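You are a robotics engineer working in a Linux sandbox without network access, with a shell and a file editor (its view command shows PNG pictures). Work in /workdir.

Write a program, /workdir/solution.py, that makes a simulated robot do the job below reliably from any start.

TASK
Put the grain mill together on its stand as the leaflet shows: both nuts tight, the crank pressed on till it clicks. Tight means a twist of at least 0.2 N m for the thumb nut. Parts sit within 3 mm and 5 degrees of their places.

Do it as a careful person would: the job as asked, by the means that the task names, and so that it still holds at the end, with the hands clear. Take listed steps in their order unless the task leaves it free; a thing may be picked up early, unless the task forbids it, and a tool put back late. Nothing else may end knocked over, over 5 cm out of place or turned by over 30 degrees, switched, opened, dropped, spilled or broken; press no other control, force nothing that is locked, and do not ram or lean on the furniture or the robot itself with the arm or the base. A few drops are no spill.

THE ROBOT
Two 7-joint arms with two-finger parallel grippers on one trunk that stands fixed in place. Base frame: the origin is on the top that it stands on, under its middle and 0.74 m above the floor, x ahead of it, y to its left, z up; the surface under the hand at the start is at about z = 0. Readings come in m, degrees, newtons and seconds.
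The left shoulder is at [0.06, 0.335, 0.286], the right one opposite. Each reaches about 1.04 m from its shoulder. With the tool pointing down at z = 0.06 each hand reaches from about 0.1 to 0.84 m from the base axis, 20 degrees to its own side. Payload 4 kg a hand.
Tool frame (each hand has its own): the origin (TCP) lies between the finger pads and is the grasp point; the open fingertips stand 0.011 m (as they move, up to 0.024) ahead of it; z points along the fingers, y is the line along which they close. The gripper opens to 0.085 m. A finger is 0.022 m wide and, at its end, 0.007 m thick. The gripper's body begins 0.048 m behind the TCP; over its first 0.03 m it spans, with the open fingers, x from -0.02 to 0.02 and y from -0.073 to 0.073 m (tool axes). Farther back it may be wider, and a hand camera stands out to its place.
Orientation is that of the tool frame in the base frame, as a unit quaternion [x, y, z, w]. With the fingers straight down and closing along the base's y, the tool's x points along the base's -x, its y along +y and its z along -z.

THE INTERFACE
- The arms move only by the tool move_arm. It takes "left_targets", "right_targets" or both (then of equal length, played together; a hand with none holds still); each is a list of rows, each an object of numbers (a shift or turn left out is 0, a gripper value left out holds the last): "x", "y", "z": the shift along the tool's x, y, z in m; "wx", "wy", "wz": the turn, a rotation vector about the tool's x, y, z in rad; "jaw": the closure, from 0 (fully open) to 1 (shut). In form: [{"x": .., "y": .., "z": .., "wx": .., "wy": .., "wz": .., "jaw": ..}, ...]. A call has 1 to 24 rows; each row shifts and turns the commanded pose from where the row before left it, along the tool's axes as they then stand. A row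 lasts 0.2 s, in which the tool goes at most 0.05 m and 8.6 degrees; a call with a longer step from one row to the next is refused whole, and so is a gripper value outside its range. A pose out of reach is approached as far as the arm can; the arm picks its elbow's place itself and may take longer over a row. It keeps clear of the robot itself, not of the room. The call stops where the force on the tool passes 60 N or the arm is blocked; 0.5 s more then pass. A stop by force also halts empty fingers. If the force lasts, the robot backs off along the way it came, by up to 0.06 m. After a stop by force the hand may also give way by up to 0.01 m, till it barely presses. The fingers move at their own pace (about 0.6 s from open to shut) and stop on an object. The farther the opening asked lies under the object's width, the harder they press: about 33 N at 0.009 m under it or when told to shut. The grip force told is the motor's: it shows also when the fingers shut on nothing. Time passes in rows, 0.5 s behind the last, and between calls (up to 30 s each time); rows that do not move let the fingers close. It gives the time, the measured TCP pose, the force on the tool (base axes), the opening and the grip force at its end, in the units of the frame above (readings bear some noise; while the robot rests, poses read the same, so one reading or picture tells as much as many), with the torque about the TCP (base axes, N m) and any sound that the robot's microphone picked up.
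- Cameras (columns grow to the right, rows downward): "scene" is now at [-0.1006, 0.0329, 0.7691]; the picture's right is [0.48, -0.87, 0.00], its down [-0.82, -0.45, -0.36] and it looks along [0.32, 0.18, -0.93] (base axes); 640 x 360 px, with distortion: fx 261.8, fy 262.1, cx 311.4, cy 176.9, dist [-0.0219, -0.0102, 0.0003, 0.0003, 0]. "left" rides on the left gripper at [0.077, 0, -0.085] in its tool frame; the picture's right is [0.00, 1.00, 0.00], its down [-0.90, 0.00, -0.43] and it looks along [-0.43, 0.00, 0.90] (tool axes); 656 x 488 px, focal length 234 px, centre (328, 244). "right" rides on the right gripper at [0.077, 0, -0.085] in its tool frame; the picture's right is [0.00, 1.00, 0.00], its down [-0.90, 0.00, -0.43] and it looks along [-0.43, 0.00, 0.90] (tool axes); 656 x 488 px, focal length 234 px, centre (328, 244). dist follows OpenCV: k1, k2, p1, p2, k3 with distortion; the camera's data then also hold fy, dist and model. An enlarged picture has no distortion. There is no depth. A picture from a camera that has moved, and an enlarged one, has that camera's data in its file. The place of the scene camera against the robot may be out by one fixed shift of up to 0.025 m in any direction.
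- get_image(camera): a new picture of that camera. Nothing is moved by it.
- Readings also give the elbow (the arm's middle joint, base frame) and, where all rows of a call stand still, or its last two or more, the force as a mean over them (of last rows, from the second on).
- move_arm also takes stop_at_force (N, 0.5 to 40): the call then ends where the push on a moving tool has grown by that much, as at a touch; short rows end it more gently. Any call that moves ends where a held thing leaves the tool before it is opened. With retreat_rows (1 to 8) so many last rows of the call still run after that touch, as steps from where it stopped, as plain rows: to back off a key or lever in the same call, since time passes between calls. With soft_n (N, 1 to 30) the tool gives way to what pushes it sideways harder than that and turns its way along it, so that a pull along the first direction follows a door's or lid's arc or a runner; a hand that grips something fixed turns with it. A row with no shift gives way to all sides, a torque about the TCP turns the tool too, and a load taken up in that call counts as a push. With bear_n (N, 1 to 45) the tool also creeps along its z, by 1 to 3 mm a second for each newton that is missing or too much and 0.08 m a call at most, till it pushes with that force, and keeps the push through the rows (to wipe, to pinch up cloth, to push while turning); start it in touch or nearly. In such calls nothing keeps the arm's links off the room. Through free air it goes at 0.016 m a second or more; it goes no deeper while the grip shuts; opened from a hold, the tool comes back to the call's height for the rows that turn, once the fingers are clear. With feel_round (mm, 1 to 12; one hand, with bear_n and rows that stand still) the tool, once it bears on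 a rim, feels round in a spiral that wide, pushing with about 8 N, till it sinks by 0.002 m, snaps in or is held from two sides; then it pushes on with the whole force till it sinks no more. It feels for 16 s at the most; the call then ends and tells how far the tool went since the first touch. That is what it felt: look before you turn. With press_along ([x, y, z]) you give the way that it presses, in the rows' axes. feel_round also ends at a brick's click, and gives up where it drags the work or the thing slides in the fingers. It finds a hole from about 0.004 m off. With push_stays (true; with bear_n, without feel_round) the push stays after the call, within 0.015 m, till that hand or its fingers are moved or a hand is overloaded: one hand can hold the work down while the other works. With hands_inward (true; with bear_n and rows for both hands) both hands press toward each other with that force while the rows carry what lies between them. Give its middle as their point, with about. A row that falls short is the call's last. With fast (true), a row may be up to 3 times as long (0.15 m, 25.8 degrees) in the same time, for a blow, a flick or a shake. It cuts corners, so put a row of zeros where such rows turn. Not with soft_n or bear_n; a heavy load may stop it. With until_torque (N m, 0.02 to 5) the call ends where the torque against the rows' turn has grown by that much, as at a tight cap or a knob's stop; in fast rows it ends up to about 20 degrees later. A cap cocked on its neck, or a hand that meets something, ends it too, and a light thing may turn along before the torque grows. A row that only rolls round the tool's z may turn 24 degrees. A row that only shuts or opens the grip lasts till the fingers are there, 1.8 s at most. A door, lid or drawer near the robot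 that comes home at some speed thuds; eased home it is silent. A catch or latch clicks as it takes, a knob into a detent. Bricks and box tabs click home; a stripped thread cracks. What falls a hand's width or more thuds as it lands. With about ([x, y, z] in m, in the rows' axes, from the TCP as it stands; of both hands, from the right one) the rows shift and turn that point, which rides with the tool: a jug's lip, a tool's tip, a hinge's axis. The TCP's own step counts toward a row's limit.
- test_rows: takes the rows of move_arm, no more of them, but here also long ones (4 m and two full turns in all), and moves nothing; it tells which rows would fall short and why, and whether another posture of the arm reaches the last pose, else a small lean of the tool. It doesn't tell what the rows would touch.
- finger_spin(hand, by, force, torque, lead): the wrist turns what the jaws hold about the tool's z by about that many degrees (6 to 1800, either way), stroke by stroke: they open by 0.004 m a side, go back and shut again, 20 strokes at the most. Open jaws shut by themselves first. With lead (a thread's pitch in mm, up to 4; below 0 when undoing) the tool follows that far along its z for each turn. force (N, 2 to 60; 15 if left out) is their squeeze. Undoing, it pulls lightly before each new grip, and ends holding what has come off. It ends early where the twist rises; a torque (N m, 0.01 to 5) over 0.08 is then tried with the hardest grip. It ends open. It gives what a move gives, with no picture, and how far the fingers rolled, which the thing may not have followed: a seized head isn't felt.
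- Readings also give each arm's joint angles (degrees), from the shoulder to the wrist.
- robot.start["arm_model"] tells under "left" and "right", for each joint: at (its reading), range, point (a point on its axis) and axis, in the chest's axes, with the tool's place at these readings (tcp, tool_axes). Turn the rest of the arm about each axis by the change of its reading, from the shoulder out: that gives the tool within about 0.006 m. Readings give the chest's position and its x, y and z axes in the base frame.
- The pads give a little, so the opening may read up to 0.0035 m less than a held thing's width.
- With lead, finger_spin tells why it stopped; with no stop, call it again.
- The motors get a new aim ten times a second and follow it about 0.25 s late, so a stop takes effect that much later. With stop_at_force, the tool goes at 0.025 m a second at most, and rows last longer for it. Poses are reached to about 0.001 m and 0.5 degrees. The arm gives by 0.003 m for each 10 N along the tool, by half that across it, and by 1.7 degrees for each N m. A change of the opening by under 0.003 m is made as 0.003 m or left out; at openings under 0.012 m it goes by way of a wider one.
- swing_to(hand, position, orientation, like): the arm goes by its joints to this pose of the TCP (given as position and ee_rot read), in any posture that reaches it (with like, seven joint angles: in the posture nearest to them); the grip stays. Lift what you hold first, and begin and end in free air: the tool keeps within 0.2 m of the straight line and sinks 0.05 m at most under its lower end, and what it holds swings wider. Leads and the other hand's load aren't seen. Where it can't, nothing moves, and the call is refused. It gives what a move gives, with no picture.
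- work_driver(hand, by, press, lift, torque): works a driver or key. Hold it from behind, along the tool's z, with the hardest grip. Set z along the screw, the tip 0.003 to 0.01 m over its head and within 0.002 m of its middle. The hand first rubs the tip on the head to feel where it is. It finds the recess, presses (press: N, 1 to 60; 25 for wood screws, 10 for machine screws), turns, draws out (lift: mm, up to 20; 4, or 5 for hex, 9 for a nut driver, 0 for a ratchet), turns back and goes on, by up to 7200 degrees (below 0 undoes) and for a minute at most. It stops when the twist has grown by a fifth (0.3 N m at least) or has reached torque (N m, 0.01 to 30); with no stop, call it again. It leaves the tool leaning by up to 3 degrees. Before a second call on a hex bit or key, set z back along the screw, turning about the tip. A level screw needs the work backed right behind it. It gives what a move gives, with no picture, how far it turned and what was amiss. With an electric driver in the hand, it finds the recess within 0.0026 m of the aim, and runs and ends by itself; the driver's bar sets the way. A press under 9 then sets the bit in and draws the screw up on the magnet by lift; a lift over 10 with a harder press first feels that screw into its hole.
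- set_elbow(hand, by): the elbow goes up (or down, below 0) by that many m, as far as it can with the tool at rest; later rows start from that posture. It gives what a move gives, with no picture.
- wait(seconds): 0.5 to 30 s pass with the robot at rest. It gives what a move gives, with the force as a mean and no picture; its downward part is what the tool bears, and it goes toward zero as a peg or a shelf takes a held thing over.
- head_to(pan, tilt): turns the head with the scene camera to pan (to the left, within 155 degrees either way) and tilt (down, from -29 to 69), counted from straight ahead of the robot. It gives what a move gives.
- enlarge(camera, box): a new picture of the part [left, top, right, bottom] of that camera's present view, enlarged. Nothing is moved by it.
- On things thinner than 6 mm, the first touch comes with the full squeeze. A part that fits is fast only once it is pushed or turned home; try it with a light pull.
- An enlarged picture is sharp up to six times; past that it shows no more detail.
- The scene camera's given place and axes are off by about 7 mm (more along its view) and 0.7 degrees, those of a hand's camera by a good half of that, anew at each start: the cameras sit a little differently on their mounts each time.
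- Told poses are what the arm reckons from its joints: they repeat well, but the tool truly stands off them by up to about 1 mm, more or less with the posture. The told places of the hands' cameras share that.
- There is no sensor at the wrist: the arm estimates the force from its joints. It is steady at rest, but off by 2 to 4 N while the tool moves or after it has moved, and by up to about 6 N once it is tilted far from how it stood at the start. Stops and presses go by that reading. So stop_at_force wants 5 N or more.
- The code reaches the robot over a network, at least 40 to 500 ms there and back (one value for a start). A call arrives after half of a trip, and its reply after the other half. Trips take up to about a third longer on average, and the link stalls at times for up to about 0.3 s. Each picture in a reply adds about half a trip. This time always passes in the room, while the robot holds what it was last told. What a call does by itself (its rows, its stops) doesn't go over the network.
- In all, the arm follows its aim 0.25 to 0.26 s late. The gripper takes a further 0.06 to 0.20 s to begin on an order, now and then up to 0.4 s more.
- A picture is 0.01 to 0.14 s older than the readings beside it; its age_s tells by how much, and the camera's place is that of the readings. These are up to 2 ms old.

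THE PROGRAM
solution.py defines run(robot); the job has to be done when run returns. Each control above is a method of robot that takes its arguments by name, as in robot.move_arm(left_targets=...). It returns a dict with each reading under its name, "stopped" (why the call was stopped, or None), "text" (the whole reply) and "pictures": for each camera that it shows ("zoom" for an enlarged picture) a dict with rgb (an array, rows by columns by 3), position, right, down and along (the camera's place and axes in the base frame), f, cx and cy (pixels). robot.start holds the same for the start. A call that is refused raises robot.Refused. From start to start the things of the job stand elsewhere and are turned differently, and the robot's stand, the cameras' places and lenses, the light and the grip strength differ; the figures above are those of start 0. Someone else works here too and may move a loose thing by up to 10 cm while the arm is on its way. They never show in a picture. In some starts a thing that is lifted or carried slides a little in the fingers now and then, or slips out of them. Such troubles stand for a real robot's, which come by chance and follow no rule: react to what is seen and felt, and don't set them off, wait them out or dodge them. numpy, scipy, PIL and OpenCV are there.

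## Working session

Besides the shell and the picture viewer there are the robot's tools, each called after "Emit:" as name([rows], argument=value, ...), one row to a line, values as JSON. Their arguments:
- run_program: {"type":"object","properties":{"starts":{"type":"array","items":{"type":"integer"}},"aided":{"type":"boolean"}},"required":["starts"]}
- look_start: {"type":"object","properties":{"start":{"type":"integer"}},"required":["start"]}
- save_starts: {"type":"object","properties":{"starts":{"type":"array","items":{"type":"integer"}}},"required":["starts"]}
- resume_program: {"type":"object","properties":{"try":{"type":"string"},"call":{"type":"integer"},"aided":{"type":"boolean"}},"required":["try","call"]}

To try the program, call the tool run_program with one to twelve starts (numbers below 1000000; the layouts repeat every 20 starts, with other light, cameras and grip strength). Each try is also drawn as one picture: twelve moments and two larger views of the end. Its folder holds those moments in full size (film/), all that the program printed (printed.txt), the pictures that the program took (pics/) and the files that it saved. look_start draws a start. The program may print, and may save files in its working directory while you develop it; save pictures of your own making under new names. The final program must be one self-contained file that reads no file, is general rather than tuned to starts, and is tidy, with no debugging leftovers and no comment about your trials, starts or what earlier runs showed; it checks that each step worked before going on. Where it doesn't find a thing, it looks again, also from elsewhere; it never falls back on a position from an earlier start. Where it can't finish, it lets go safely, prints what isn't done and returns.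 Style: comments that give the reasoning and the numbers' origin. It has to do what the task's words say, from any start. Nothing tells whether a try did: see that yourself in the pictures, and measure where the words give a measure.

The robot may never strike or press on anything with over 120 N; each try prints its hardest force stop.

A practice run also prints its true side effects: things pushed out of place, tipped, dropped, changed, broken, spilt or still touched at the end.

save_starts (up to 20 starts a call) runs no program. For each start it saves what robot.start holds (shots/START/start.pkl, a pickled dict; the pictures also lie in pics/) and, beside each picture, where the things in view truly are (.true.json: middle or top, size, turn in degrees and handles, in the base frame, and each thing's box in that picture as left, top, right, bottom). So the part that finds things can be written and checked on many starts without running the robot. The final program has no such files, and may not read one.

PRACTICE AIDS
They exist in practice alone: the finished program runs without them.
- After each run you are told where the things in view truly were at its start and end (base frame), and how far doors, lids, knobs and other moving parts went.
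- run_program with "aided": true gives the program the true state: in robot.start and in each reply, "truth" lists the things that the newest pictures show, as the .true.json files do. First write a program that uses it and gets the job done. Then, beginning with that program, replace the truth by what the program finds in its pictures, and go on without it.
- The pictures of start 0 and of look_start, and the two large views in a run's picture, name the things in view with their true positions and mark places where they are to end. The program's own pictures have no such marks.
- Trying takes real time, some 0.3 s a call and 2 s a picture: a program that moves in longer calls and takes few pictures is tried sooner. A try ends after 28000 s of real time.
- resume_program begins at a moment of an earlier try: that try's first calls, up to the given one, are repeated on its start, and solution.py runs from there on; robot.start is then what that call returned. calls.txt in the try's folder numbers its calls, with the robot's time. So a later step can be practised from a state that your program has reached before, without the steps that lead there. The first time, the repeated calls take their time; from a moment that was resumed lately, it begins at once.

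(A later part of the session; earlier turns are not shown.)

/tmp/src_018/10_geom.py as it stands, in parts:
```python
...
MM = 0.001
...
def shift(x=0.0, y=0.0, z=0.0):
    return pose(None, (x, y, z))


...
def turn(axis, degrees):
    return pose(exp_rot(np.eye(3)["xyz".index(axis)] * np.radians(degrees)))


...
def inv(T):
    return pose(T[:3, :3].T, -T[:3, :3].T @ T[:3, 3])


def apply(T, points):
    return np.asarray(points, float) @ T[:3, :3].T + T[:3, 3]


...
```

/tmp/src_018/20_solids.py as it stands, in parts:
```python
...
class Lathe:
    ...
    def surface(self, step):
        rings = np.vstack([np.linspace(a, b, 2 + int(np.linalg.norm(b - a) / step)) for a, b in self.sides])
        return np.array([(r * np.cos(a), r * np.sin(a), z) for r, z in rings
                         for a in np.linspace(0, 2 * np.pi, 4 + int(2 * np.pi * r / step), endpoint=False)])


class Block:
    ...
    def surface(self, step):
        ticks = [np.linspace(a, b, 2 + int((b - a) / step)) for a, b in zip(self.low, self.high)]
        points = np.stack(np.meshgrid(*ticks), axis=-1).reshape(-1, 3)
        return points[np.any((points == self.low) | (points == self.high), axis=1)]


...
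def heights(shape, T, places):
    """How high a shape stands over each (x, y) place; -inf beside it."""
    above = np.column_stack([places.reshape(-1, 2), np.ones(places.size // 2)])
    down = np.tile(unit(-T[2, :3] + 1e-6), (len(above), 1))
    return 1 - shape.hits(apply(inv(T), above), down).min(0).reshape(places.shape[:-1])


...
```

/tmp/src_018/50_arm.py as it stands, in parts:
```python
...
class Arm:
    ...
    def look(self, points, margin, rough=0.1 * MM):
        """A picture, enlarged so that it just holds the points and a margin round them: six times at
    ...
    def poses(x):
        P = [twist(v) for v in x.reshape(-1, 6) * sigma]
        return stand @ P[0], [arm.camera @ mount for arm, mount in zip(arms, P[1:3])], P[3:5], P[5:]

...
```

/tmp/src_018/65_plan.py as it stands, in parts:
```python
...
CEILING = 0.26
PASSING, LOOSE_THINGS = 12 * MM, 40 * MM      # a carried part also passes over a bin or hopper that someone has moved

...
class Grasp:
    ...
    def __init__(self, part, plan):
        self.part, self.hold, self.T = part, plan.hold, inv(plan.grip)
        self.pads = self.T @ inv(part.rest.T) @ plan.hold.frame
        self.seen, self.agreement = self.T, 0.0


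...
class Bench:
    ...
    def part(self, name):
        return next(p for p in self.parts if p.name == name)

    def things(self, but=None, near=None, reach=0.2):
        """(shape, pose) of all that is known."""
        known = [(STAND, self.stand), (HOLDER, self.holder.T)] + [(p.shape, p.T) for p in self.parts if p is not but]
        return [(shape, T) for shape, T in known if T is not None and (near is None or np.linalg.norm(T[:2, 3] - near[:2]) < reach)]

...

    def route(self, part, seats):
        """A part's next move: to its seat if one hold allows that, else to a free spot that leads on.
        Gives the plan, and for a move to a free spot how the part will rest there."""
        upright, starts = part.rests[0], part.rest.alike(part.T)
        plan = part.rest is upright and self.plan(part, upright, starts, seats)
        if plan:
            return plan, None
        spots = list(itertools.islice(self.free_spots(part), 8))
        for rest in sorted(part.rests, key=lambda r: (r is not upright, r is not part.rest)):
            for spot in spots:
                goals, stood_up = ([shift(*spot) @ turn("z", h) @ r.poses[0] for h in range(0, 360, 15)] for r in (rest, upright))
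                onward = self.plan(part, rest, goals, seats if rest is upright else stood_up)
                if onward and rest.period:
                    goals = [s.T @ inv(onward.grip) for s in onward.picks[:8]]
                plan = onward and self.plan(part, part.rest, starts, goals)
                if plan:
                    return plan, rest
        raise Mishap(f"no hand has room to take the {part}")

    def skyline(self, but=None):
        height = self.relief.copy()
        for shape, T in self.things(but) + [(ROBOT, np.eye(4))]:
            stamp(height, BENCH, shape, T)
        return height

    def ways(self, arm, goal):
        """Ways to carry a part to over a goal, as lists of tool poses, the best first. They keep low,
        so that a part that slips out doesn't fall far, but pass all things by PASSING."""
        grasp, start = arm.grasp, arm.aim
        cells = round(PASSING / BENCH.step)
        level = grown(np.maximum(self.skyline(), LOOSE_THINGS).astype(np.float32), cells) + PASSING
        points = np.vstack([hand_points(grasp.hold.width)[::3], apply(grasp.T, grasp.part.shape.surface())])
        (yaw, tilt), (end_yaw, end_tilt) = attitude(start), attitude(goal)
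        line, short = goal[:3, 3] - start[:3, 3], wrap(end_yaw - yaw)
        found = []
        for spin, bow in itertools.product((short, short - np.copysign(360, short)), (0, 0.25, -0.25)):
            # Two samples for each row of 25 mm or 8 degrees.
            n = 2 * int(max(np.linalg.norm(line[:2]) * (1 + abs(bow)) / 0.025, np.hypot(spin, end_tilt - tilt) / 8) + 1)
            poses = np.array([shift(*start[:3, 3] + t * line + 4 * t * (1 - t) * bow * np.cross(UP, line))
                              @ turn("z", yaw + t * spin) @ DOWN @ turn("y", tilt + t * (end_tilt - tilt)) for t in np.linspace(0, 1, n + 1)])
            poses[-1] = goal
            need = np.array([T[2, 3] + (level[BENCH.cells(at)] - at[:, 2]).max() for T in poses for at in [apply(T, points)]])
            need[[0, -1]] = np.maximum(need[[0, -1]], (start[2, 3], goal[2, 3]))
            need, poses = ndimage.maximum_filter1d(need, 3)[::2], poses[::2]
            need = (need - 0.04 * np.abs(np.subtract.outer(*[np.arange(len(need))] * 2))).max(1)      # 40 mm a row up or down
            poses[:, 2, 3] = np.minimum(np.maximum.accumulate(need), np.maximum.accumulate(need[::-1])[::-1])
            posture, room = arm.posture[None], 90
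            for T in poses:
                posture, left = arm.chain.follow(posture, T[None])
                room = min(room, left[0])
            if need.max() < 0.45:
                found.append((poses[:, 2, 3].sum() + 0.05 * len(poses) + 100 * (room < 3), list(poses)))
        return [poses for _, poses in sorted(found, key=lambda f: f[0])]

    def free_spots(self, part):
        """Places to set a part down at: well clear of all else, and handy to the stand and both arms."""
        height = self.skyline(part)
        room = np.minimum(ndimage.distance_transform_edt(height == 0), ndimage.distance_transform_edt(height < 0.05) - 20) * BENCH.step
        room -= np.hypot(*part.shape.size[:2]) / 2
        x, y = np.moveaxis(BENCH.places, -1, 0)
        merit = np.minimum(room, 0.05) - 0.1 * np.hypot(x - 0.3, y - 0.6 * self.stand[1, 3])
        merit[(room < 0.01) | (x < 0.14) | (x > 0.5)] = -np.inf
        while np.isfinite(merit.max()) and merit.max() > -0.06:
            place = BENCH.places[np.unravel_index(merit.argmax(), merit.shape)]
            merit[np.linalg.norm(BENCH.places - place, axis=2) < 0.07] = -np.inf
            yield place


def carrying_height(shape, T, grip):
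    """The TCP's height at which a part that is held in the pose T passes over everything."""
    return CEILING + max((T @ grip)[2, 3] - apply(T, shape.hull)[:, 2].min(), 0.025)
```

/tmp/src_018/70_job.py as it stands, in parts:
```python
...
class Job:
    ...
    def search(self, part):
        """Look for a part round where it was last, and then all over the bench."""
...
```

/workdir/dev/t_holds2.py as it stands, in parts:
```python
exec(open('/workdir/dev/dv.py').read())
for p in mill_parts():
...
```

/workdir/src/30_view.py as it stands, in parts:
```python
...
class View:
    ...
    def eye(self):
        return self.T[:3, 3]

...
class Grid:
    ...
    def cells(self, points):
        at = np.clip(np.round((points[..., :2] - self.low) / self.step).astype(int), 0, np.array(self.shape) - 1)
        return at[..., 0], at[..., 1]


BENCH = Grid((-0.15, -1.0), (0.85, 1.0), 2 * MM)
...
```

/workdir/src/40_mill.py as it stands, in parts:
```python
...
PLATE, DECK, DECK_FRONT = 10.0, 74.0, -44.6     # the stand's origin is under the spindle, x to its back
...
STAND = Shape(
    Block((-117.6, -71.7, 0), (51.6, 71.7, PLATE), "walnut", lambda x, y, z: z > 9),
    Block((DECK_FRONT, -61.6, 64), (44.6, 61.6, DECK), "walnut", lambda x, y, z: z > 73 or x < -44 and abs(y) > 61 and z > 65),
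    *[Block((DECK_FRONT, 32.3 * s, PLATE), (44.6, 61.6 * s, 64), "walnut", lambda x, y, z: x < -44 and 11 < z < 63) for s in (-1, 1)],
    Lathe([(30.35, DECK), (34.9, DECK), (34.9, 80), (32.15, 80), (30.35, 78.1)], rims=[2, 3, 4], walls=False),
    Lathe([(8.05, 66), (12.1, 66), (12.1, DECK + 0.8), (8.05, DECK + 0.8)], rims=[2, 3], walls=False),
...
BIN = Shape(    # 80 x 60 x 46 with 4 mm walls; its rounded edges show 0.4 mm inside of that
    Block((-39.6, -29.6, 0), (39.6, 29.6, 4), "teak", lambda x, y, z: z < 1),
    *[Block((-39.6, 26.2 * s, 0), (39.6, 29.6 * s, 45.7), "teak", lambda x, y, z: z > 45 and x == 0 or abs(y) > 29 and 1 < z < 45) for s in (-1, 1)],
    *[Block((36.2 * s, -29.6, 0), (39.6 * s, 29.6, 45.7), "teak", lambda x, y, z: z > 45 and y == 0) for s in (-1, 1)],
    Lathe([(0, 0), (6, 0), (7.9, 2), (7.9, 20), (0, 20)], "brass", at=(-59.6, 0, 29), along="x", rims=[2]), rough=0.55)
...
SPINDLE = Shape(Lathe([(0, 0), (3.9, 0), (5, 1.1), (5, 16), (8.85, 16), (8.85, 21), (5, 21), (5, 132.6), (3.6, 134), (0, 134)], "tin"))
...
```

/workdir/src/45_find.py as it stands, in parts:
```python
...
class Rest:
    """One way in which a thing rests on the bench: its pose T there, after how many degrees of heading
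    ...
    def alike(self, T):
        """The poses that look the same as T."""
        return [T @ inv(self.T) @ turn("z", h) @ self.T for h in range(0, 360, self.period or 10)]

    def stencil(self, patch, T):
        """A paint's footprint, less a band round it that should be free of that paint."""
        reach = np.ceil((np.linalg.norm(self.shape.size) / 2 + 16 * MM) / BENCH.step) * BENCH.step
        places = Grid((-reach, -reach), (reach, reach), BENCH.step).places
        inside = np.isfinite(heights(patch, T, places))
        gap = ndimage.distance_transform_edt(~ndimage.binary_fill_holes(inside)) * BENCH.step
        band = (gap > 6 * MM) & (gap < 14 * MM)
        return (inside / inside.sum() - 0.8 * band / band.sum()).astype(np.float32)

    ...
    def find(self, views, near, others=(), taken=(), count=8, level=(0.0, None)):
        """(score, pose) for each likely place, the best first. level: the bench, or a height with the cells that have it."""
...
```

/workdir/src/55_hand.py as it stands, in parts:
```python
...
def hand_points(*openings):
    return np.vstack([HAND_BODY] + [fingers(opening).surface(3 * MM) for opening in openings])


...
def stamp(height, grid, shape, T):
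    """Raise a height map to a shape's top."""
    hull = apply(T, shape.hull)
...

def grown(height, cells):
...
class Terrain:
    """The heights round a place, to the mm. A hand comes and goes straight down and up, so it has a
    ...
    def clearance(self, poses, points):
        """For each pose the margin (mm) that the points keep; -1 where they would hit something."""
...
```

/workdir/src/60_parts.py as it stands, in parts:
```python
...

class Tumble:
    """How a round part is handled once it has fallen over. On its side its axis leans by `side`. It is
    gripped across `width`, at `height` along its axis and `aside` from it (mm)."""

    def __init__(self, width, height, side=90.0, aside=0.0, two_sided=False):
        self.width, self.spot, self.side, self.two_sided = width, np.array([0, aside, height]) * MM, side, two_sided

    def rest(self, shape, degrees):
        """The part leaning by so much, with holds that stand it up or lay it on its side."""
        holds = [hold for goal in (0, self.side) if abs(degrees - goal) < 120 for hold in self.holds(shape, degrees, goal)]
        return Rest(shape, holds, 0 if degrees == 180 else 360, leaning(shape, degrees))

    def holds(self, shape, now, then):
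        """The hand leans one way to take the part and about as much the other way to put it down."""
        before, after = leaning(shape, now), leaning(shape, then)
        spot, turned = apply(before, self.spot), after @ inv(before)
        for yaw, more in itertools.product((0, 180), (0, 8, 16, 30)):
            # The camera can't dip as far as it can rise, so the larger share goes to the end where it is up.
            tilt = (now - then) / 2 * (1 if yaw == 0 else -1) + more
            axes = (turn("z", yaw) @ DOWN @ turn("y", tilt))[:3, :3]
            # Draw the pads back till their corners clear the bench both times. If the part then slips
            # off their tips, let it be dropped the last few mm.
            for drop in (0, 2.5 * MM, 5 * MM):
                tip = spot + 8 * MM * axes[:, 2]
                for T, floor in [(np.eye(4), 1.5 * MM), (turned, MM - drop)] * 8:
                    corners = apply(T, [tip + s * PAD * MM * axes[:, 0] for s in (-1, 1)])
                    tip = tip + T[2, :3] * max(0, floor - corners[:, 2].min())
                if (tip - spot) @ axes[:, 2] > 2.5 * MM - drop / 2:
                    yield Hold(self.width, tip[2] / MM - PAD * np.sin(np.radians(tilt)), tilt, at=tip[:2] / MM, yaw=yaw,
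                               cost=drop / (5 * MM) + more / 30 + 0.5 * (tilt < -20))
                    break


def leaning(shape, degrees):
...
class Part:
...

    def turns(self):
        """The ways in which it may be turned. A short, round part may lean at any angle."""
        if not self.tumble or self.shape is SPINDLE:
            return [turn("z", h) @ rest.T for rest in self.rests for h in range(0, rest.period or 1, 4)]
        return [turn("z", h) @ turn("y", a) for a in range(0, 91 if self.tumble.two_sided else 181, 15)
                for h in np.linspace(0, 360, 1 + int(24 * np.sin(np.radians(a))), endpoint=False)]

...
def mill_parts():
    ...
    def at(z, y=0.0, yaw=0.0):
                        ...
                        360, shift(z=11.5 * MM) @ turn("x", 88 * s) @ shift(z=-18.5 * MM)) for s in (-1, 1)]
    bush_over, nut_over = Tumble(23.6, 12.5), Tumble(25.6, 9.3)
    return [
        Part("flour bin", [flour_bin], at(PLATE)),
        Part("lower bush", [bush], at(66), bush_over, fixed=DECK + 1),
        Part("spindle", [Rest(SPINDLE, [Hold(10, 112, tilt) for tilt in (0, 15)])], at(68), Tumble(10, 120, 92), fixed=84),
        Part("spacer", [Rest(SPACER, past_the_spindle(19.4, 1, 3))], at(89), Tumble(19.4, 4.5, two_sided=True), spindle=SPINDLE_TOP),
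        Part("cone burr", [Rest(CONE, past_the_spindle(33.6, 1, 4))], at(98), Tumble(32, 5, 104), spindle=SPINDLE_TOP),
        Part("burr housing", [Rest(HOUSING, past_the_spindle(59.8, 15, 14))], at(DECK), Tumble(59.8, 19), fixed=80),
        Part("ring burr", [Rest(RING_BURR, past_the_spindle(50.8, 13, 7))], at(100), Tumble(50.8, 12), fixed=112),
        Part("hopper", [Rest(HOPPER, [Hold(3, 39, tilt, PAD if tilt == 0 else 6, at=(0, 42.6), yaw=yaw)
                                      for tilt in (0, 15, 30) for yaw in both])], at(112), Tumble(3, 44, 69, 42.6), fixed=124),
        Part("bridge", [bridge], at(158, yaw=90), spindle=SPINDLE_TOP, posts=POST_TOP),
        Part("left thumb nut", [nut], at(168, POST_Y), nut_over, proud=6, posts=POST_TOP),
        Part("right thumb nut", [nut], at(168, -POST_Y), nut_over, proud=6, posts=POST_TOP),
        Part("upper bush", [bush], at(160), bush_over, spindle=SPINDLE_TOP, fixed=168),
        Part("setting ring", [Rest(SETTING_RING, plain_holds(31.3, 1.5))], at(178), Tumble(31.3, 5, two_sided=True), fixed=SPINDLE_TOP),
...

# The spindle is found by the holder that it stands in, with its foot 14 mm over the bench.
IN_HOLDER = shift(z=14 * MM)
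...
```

```bash
cd /workdir; cat > /tmp/e1.py <<'EOF'
import sys; sys.path.insert(0,'/workdir/dev'); from ed import ed
ed('60_parts.py',
('class Tumble:', '    def holds(self, shape, now, then):'),
'''class Tumble:
    """How a round part is handled once it has fallen over. On its side its axis leans by `side`. It is
    gripped across `width`, at `height` along its axis and `aside` from it, with the fingertips up to
    `depth` past that spot (mm)."""

    def __init__(self, width, height, side=90.0, aside=0.0, depth=8.0, two_sided=False):
        self.width, self.side, self.depth, self.two_sided = width, side, depth * MM, two_sided
        self.spot = np.array([0, aside, height]) * MM

    def rest(self, shape, degrees):
        """The part leaning by so much, with holds that stand it up or lay it on its side. A wall can
        only be pinched from its open end, which rules out the latter."""
        goals = (0,) if self.spot[1] else (0, self.side)
        holds = [hold for goal in goals if abs(degrees - goal) < 120 for hold in self.holds(shape, degrees, goal)]
        return Rest(shape, holds, 0 if degrees == 180 else 360, leaning(shape, degrees))

''',
'tip = spot + 8 * MM * axes[:, 2]', 'tip = spot + self.depth * axes[:, 2]',
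'Tumble(59.8, 19)', 'Tumble(59.8, 19, depth=3.5)')

ed('65_plan.py',
'''PASSING, LOOSE_THINGS =''',
'''ALOFT = shift(z=6 * MM)     # a part is set down by touch, so its place on the bench is planned a little over it
PASSING, LOOSE_THINGS =''',
'''        self.part, self.hold, self.T = part, plan.hold, inv(plan.grip)''',
'''        self.part, self.width, self.T = part, plan.hold.width, inv(plan.grip)''',
('    def route(self, part, seats):', '    def skyline('),
'''    def route(self, part, seats):
        """A part's next move: to its seat if one hold allows that, else to a free spot that leads on.
        Gives the plan, and for a move to a free spot how the part will rest there."""
        upright, starts = part.rests[0], part.rest.alike(part.T)

        def goes_on(rest):
            # What has fallen over is stood up and taken anew; only the spindle can't stand by itself.
            return rest is upright or part.shape is SPINDLE

        plan = goes_on(part.rest) and self.plan(part, part.rest, starts, seats)
        if plan:
            return plan, None
        spots = self.free_spots(part)
        for rest in part.rests[part.shape is SPINDLE:]:
            for spot in spots:
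                goals = rest.at(spot)
                onward = self.plan(part, rest, goals, seats if goes_on(rest) else [ALOFT @ T for T in upright.at(spot)])
                if onward and rest.period:
                    goals = [s.T @ inv(onward.grip) for s in onward.picks[:8]]
                plan = onward and self.plan(part, part.rest, starts, [ALOFT @ T for T in goals])
                if plan:
                    return plan, rest
        return None, None

    def way_aside(self, part):
        """A plan that moves a part to a free spot as it lies, or None."""
        plans = (self.plan(part, part.rest, part.rest.alike(part.T), [ALOFT @ T for T in part.rest.at(spot)])
                 for spot in self.free_spots(part, part.T[:3, 3]))
        return next(filter(None, plans), None)

    def loose(self):
        """The parts that could be set aside."""
        return [p for p in self.parts if p.T is not None and not p.mounted and p.shape is not SPINDLE]

    def in_the_lane(self):
        """The parts that the bin would meet where it is set down before its slot, overhanging the plate."""
        points = apply(self.stand @ BEFORE_SLOT, BIN.surface())
        return [p for p in self.loose() if p.shape is not BIN
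                and Terrain(points[0], 0 * self.relief, [(p.shape, p.T)]).clearance([np.eye(4)], points)[0] < 4]

''',
'hand_points(grasp.hold.width)[::3]', 'hand_points(grasp.width)[::3]',
('    def free_spots(self, part):', 'def carrying_height'),
'''    def free_spots(self, part, not_near=None):
        """Places to set a part down at: well clear of all else, and handy to the stand and both arms."""
        height = self.skyline(part)
        stamp(height, BENCH, BIN, self.stand @ BEFORE_SLOT)
        if not_near is not None:
            height[BENCH.cells(not_near)] = 0.1
        room = np.minimum(ndimage.distance_transform_edt(height == 0), ndimage.distance_transform_edt(height < 0.05) - 20) * BENCH.step
        room -= np.hypot(*part.shape.size[:2]) / 2
        x, y = np.moveaxis(BENCH.places, -1, 0)
        merit = np.minimum(room, 0.05) - 0.1 * np.hypot(x - 0.3, y - 0.6 * self.stand[1, 3])
        merit[(room < 0.01) | (x < 0.14) | (x > 0.5)] = -np.inf
        spots = []
        while len(spots) < 8 and merit.max() > -0.06:
            spots.append(BENCH.places[np.unravel_index(merit.argmax(), merit.shape)])
            merit[np.linalg.norm(BENCH.places - spots[-1], axis=2) < 0.07] = -np.inf
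        return spots

    def leads(self, part, views, near):
        """Where the views suggest that a part lies: (x, y, level), the likeliest first."""
        others, stand = self.things(part), self.stand
        taken = [(apply(T, shape.middle), shape.size[:2].min() / 2) for shape, T in others if shape is not STAND]
        on_stand = heights(STAND, stand, BENCH.places)
        levels = [(0.0, None)] + [(z * MM, grown(np.uint8(np.abs(on_stand - z * MM) < MM), 5) > 0) for z in (PLATE, DECK)]
        found = [(score, np.r_[apply(T, part.shape.middle)[:2], level[0]]) for level in levels for rest in part.rests
                 for score, T in rest.find(views, near, others, taken, 4, level)]
        # A part that slips out over the mill may drop right onto its seat.
        if part.seat is not None:
            seat = stand @ part.seat
            found += [(0.5, np.r_[seat[:2, 3], seat[2, 3] + part.proud])] * bool(np.linalg.norm(seat[:2, 3] - near[:2]) < 0.05)
        found.sort(key=lambda f: -part.odds(*f, near))
        places = [place for _, place in found]
        return [p for i, p in enumerate(places) if all(np.linalg.norm(p - q) > 12 * MM for q in places[:i])]


''')
ed('45_find.py',
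'''    def stencil(self, patch, T):''',
'''    def at(self, spot):
        """Its poses at a spot, turned every way."""
        return [shift(*spot) @ turn("z", h) @ self.poses[0] for h in range(0, 360, 15)]

    def stencil(self, patch, T):''')
ed('60_parts.py',
'''    def turns(self):''',
'''    def odds(self, score, place, near):
        """A likeness at a place counts less far from where the part is expected, and less each time that
        the place has failed a close look."""
        failed = sum(np.linalg.norm(place[:2] - p[:2]) < 8 * MM for p in self.not_at)
        return score / (1 + (np.linalg.norm(place[:2] - near[:2]) / 0.9) ** 2) * 0.6 ** failed

    def turns(self):''',
'''# The spindle is found by the holder''',
'''# The bin is set down with its back end 5 mm short of its slot; the fingers can carry it half in.
BEFORE_SLOT, HALF_IN = shift(-90 * MM, 0, PLATE * MM), shift(-48 * MM, 0, PLATE * MM)
# The spindle is found by the holder''')
EOF
python3 /tmp/e1.py; sed -n '/^class Part/,/^def mill_parts/p' src/60_parts.py | head -50
```

```text
class Part:
    """rests[0] is upright. seat: its pose on the stand. proud: how high over that it stays till it is
    screwed or pressed on. gates: what it is threaded on or into on its way down (the loose spindle, the
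    posts or some other fixed thing), each with the height of the part's underside where they meet. In mm."""

    def __init__(self, name, rests, seat=None, tumble=None, proud=0, **gates):
        self.name, self.shape, self.seat, self.tumble, self.proud = name, rests[0].shape, seat, tumble, proud * MM
        self.rests = rests + ([tumble.rest(self.shape, tumble.side)] if tumble else [])
        self.gates = {gate: z * MM for gate, z in gates.items()}
        self.T, self.rest = None, rests[0]
        self.mounted = self.done = False
        self.last = None        # where it was when it was lost from sight
        self.not_at = []        # places where a close look didn't show it

    def __str__(self):
        return self.name

    def lose(self, T):
        self.T, self.last = None, apply(T, self.shape.middle)

    def odds(self, score, place, near):
        """A likeness at a place counts less far from where the part is expected, and less each time that
        the place has failed a close look."""
        failed = sum(np.linalg.norm(place[:2] - p[:2]) < 8 * MM for p in self.not_at)
        return score / (1 + (np.linalg.norm(place[:2] - near[:2]) / 0.9) ** 2) * 0.6 ** failed

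    def turns(self):
        """The ways in which it may be turned. A short, round part may lean at any angle."""
        if not self.tumble or self.shape is SPINDLE:
            return [turn("z", h) @ rest.T for rest in self.rests for h in range(0, rest.period or 1, 4)]
        return [turn("z", h) @ turn("y", a) for a in range(0, 91 if self.tumble.two_sided else 181, 15)
                for h in np.linspace(0, 360, 1 + int(24 * np.sin(np.radians(a))), endpoint=False)]

    def settle(self, T):
        """Take a measured pose for the part's, made exact where it is near to a rest or a level."""
        middle = apply(T, self.shape.middle)
        if self.tumble:
            axis = T[:3, 2] * (-1 if self.tumble.two_sided and T[2, 2] < 0 else 1)
            degrees = np.degrees(np.arccos(np.clip(axis[2], -1, 1)))
            degrees = next((a for a in (0, self.tumble.side, 180) if abs(a - degrees) < 6), degrees)
            self.rest, yaw = self.tumble.rest(self.shape, degrees) if degrees else self.rests[0], heading(axis)
        else:
            self.rest = max(self.rests, key=lambda rest: rest.T[2, :3] @ T[2, :3])
            yaw = heading((T @ inv(self.rest.T))[:, 0])
        T = turn("z", yaw) @ self.rest.T
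        T = shift(*middle - apply(T, self.shape.middle)) @ T
        low = apply(T, self.shape.hull)[:, 2].min()
        self.T = shift(z=next((z * MM - low for z in (0, PLATE, DECK) if abs(z * MM - low) < 3 * MM), 0)) @ T
```

```bash
cd /workdir; python3 - <<'EOF'
import re,glob,collections
A=collections.defaultdict(list)
for f in sorted(glob.glob('runs/018*/dev.txt')):
    part=None; base=None; prev=None
    for l in open(f):
        m=re.search(r'== (.*) MB',l)
        if m: part=m[1]
        if 'fit note_grasp' in l: prev='ng'; ng=float(re.search(r'\] (\d\.\d\d) v',l)[1])
        elif 'fit in_hand' in l and prev=='ng': base=float(re.search(r'\] (\d\.\d\d) v',l)[1]); prev=None
        m=re.search(r'gauge slid (\S+) agreement (\S+)(.*)',l)
        if m:
            A[part].append((base,float(m[2])))
            if float(m[1])>0.6: print(f[5:16],part,m[1],base,m[2],m[3])
for p,v in A.items(): print(p,' '.join('%.2f/%.2f'%x for x in v[:12]))
EOF
grep -h "fit inspect" runs/018*/dev.txt | wc -l; for s in 2 5 8 10; do grep -h "== \|fit inspect" runs/018_start$s/dev.txt | sed 's/ MB.*//; s/^\[[^]]*\]//; s/fit inspect//; s/v[0-9][0-9][0-9].*//' | tr -d '\n' | sed 's/== /\n/g; s/  */ /g' | sed 's/\] \[[^]]*\]/]/' | tr '\n' ';'; echo; done
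```

```text
018_start10 flour bin 1.20 0.43 0.47   err [ 0.1  0.7 -0.9] lean 1.1/0
018_start10 spindle 0.89 0.61 0.40   err [ 0.1 -0.2 -4.9] lean 1.8/1
018_start10 hopper 1.51 0.68 0.65   err [-0.1 -0.5 -0. ] lean 2.4/2
018_start10 bridge 1.34 0.8 0.81   err [ 0.5  0.3 -0.2] lean 0.8/0
018_start2/ spindle 1.17 0.51 0.34   err [ 1.3 -0.4 -5.7] lean 1.4/1
018_start2/ hopper 0.80 0.58 0.37   err [ 1.3  1.4 -2.2] lean 0.3/4
018_start5/ flour bin 1.47 0.42 0.49   err [-0.6  0.2  0.9] lean 3.2/2
018_start5/ hopper 0.81 0.35 0.26   err [-1.5 -1.5 -7.4] lean 1.3/5
018_start5/ crank 0.92 0.61 0.55   err [-0.9  1.7  0.1] lean 88.6/90
018_start5/ crank 1.06 0.63 0.51   err [-1.3  1.4 -0.3] lean 1.6/1
018_start8/ flour bin 1.01 0.47 0.51   err [ 0.4 -0.1 -0.5] lean 0.6/0
018_start8/ hopper 0.92 0.71 0.69   err [-0.2  0.8 -0.2] lean 1.7/2
018_start8/ crank 0.67 0.75 0.69   err [ 0.2 -0.5 -0.3] lean 1.4/1
018_start9/ spindle 0.71 0.61 0.50   err [-0.4  0.1 -8.2] lean 2.1/1
flour bin 0.43/0.47 0.49/0.60 0.47/0.49 0.33/0.33 0.48/0.50 0.42/0.49 0.49/0.51 0.47/0.61 0.47/0.51 0.44/0.50
lower bush 0.56/0.63 0.56/0.67 0.61/0.62 0.61/0.67 0.68/0.58 0.68/0.63 0.58/0.58 0.58/0.64 0.67/0.64 0.67/0.67 0.60/0.61 0.60/0.69
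spindle 0.61/0.66 0.61/0.40 0.51/0.51 0.51/0.34 0.60/0.70 0.60/0.70 0.68/0.65 0.68/0.40 0.63/0.65 0.63/0.35 0.74/0.66 0.74/0.40
spacer 0.78/0.75 0.78/0.62 0.75/0.77 0.75/0.60 0.73/0.75 0.73/0.71 0.70/0.63 0.70/0.07 0.81/0.79 0.81/0.75 0.77/0.73 0.77/0.63
cone burr 0.44/0.49 0.44/0.49 0.58/0.54 0.58/0.43 0.47/0.45 0.47/0.51 0.48/0.50 0.48/0.51
burr housing 0.69/0.68 0.69/0.73 0.72/0.71 0.72/0.76 0.72/0.74 0.72/0.75 0.77/0.67 0.77/0.75
ring burr 0.86/0.72 0.86/0.62 0.83/0.68 0.83/0.76 0.81/0.73 0.81/0.77 0.82/0.81 0.82/0.70
hopper 0.68/0.62 0.68/0.65 0.58/0.69 0.58/0.37 0.35/0.37 0.35/0.26 0.71/0.70 0.71/0.69
bridge 0.80/0.81 0.80/0.81 0.75/0.71 0.75/0.66 0.84/0.82 0.84/0.83 0.80/0.80 0.80/0.81
left thumb nut 0.77/0.71 0.77/0.78 0.75/0.75 0.75/0.77 0.76/0.75 0.76/0.78 0.76/0.74 0.76/0.72
right thumb nut 0.77/0.76 0.77/0.77 0.71/0.73 0.71/0.72 0.67/0.72 0.67/0.72 0.61/0.62 0.61/0.61
upper bush 0.64/0.60 0.64/0.71 0.66/0.57 0.66/0.78 0.66/0.55 0.66/0.69 0.60/0.53 0.60/0.65
setting ring 0.53/0.54 0.53/0.52 0.54/0.52 0.54/0.52 0.55/0.56 0.55/0.52 0.52/0.51 0.52/0.53
crank 0.66/0.59 0.70/0.77 0.70/0.74 0.51/0.49 0.76/0.74 0.76/0.73 0.61/0.55 0.63/0.51 0.71/0.77 0.71/0.78 0.53/0.62 0.55/0.66
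77
 ;flour bin ;lower bush [0.2 0.3 2.2] 0.80 ;spindle [-1.2 -0.1 0.9] 0.61 ;spacer [1.2 1.3 4.4] 0.52 ;cone burr [0.8 0.8 1.1] 0.21 ;burr housing [-0.3 0.8 -0.3] 0.77 ;ring burr [ 0.7 -0.1 -0. ] 0.74 ;hopper [ 1.1 -0.2 -0.1] 0.68 ;bridge [-0.6 0.7 0.7] 0.76 ;left thumb nut [ 0.2 -0.2 0.9] 0.73 [-0.1 0.1 1.1] [-0. 0.1 0. ] 0.71 ;right thumb nut [0.1 0.4 0.8] 0.70 [-0.1 -0.1 1.3] [-0.1 0.3 -0. ] 0.64 ;left thumb nut [0.1 0.1 0.6] 0.54 ;upper bush [0.1 0.8 0.3] 0.88 ;setting ring [0.7 1.2 0.4] 0.46 ;crank [ 0.9 -0.1 -2.5] 0.79 [1.2 0.4 0.2] [-1. 0.5 -0.1] 0.79 
 ;flour bin ;lower bush [-0.1 -0. 0.9] 0.81 ;spindle [-0.5 -0.1 0.7] 0.70 ;spacer [ 0.1 -0.3 0.1] 0.81 ;cone burr [0.2 0.1 1.2] 0.47 ;burr housing [ 0.1 0.8 -0.2] 0.76 ;ring burr [-0.7 0.9 -0.1] 0.76 ;hopper [-0.6 1.1 -0.1] 0.78 ;bridge [ 0.1 -0.4 0.2] 0.86 ;left thumb nut [-0. -0.2 0.5] 0.78 [0.1 0.1 1. ] [0.1 0. 0. ] 0.69 ;right thumb nut [0.3 0.1 1.3] 0.65 [-0. 0.1 3. ] [-0.1 0.3 0. ] 0.80 ;left thumb nut [ 0. -0.4 -0.1] 0.79 ;upper bush [-0.3 1.2 1.4] 0.84 ;setting ring [-0.4 0.1 3.1] 0.47 ;crank [ 0.2 -0.5 -0.9] 0.86 [ 0.7 -0.1 0.5] [-0.5 -0.1 0.4] 0.85 
 ;flour bin ;lower bush [-0.1 -0.3 1.6] 0.81 ;spindle [-0.1 -1.1 -1. ] 0.57 ;spacer [0.5 0.2 0.4] 0.59 ;cone burr [ 0.3 -0.1 2.7] 0.48 ;burr housing [-0. 0.2 -0.2] 0.77 ;ring burr [ 0.9 -0.5 -0.6] 0.77 ;hopper [ 0.1 -0.3 -0.5] 0.77 ;bridge [-0.9 -1.4 0.5] 0.85 ;left thumb nut [-0.2 0. 0.9] 0.66 [-0.2 -0.5 -0.7] [ 0. 0.2 -0. ] 0.66 ;right thumb nut [ 0.1 -0.3 2.5] 0.56 [ 0.2 -0. 1.3] [-0. -0.1 -0. ] 0.72 ;left thumb nut [-0.2 -0.3 -0. ] 0.63 ;upper bush [-1.1 0.6 1.1] 0.82 ;setting ring [-0.2 1.2 0.9] 0.48 ;crank [ 0.2 0.1 -0.9] 0.75 [0.1 0.7 0.1] [-1.6 0.4 0.4] 0.74 
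 ;flour bin ;lower bush [0.2 0.1 2.4] 0.80 ;spindle [-0.2 0.3 1.5] 0.77 ;spacer [ 0.6 -0.9 0.5] 0.71 ;cone burr [ 0.2 -0.5 1.3] 0.45 ;burr housing [ 0.3 0. -0.3] 0.72 ;ring burr [ 0.1 -0.4 -0. ] 0.74 ;hopper [-0.8 0.4 0.2] 0.74 ;bridge [-0.5 0.2 0.4] 0.84 ;left thumb nut [-0.3 -0.1 1.4] 0.78 [0. 0. 1.1] [-0.1 0. -0. ] 0.72 ;right thumb nut [-0.1 -0.1 1.2] 0.66 [ 0. -0. 1.8] [-0. 0.2 -0. ] 0.56 ;left thumb nut [-0. 0. 0.9] 0.60 ;upper bush [-0.1 -0.2 0.3] 0.83 ;setting ring [ 0.6 -0.2 -0.1] 0.44 ;crank [ 0.6 -0.2 -1.7] 0.78 [0.4 0.2 0. ] [-0.6 0.3 0.1] 0.78 
```

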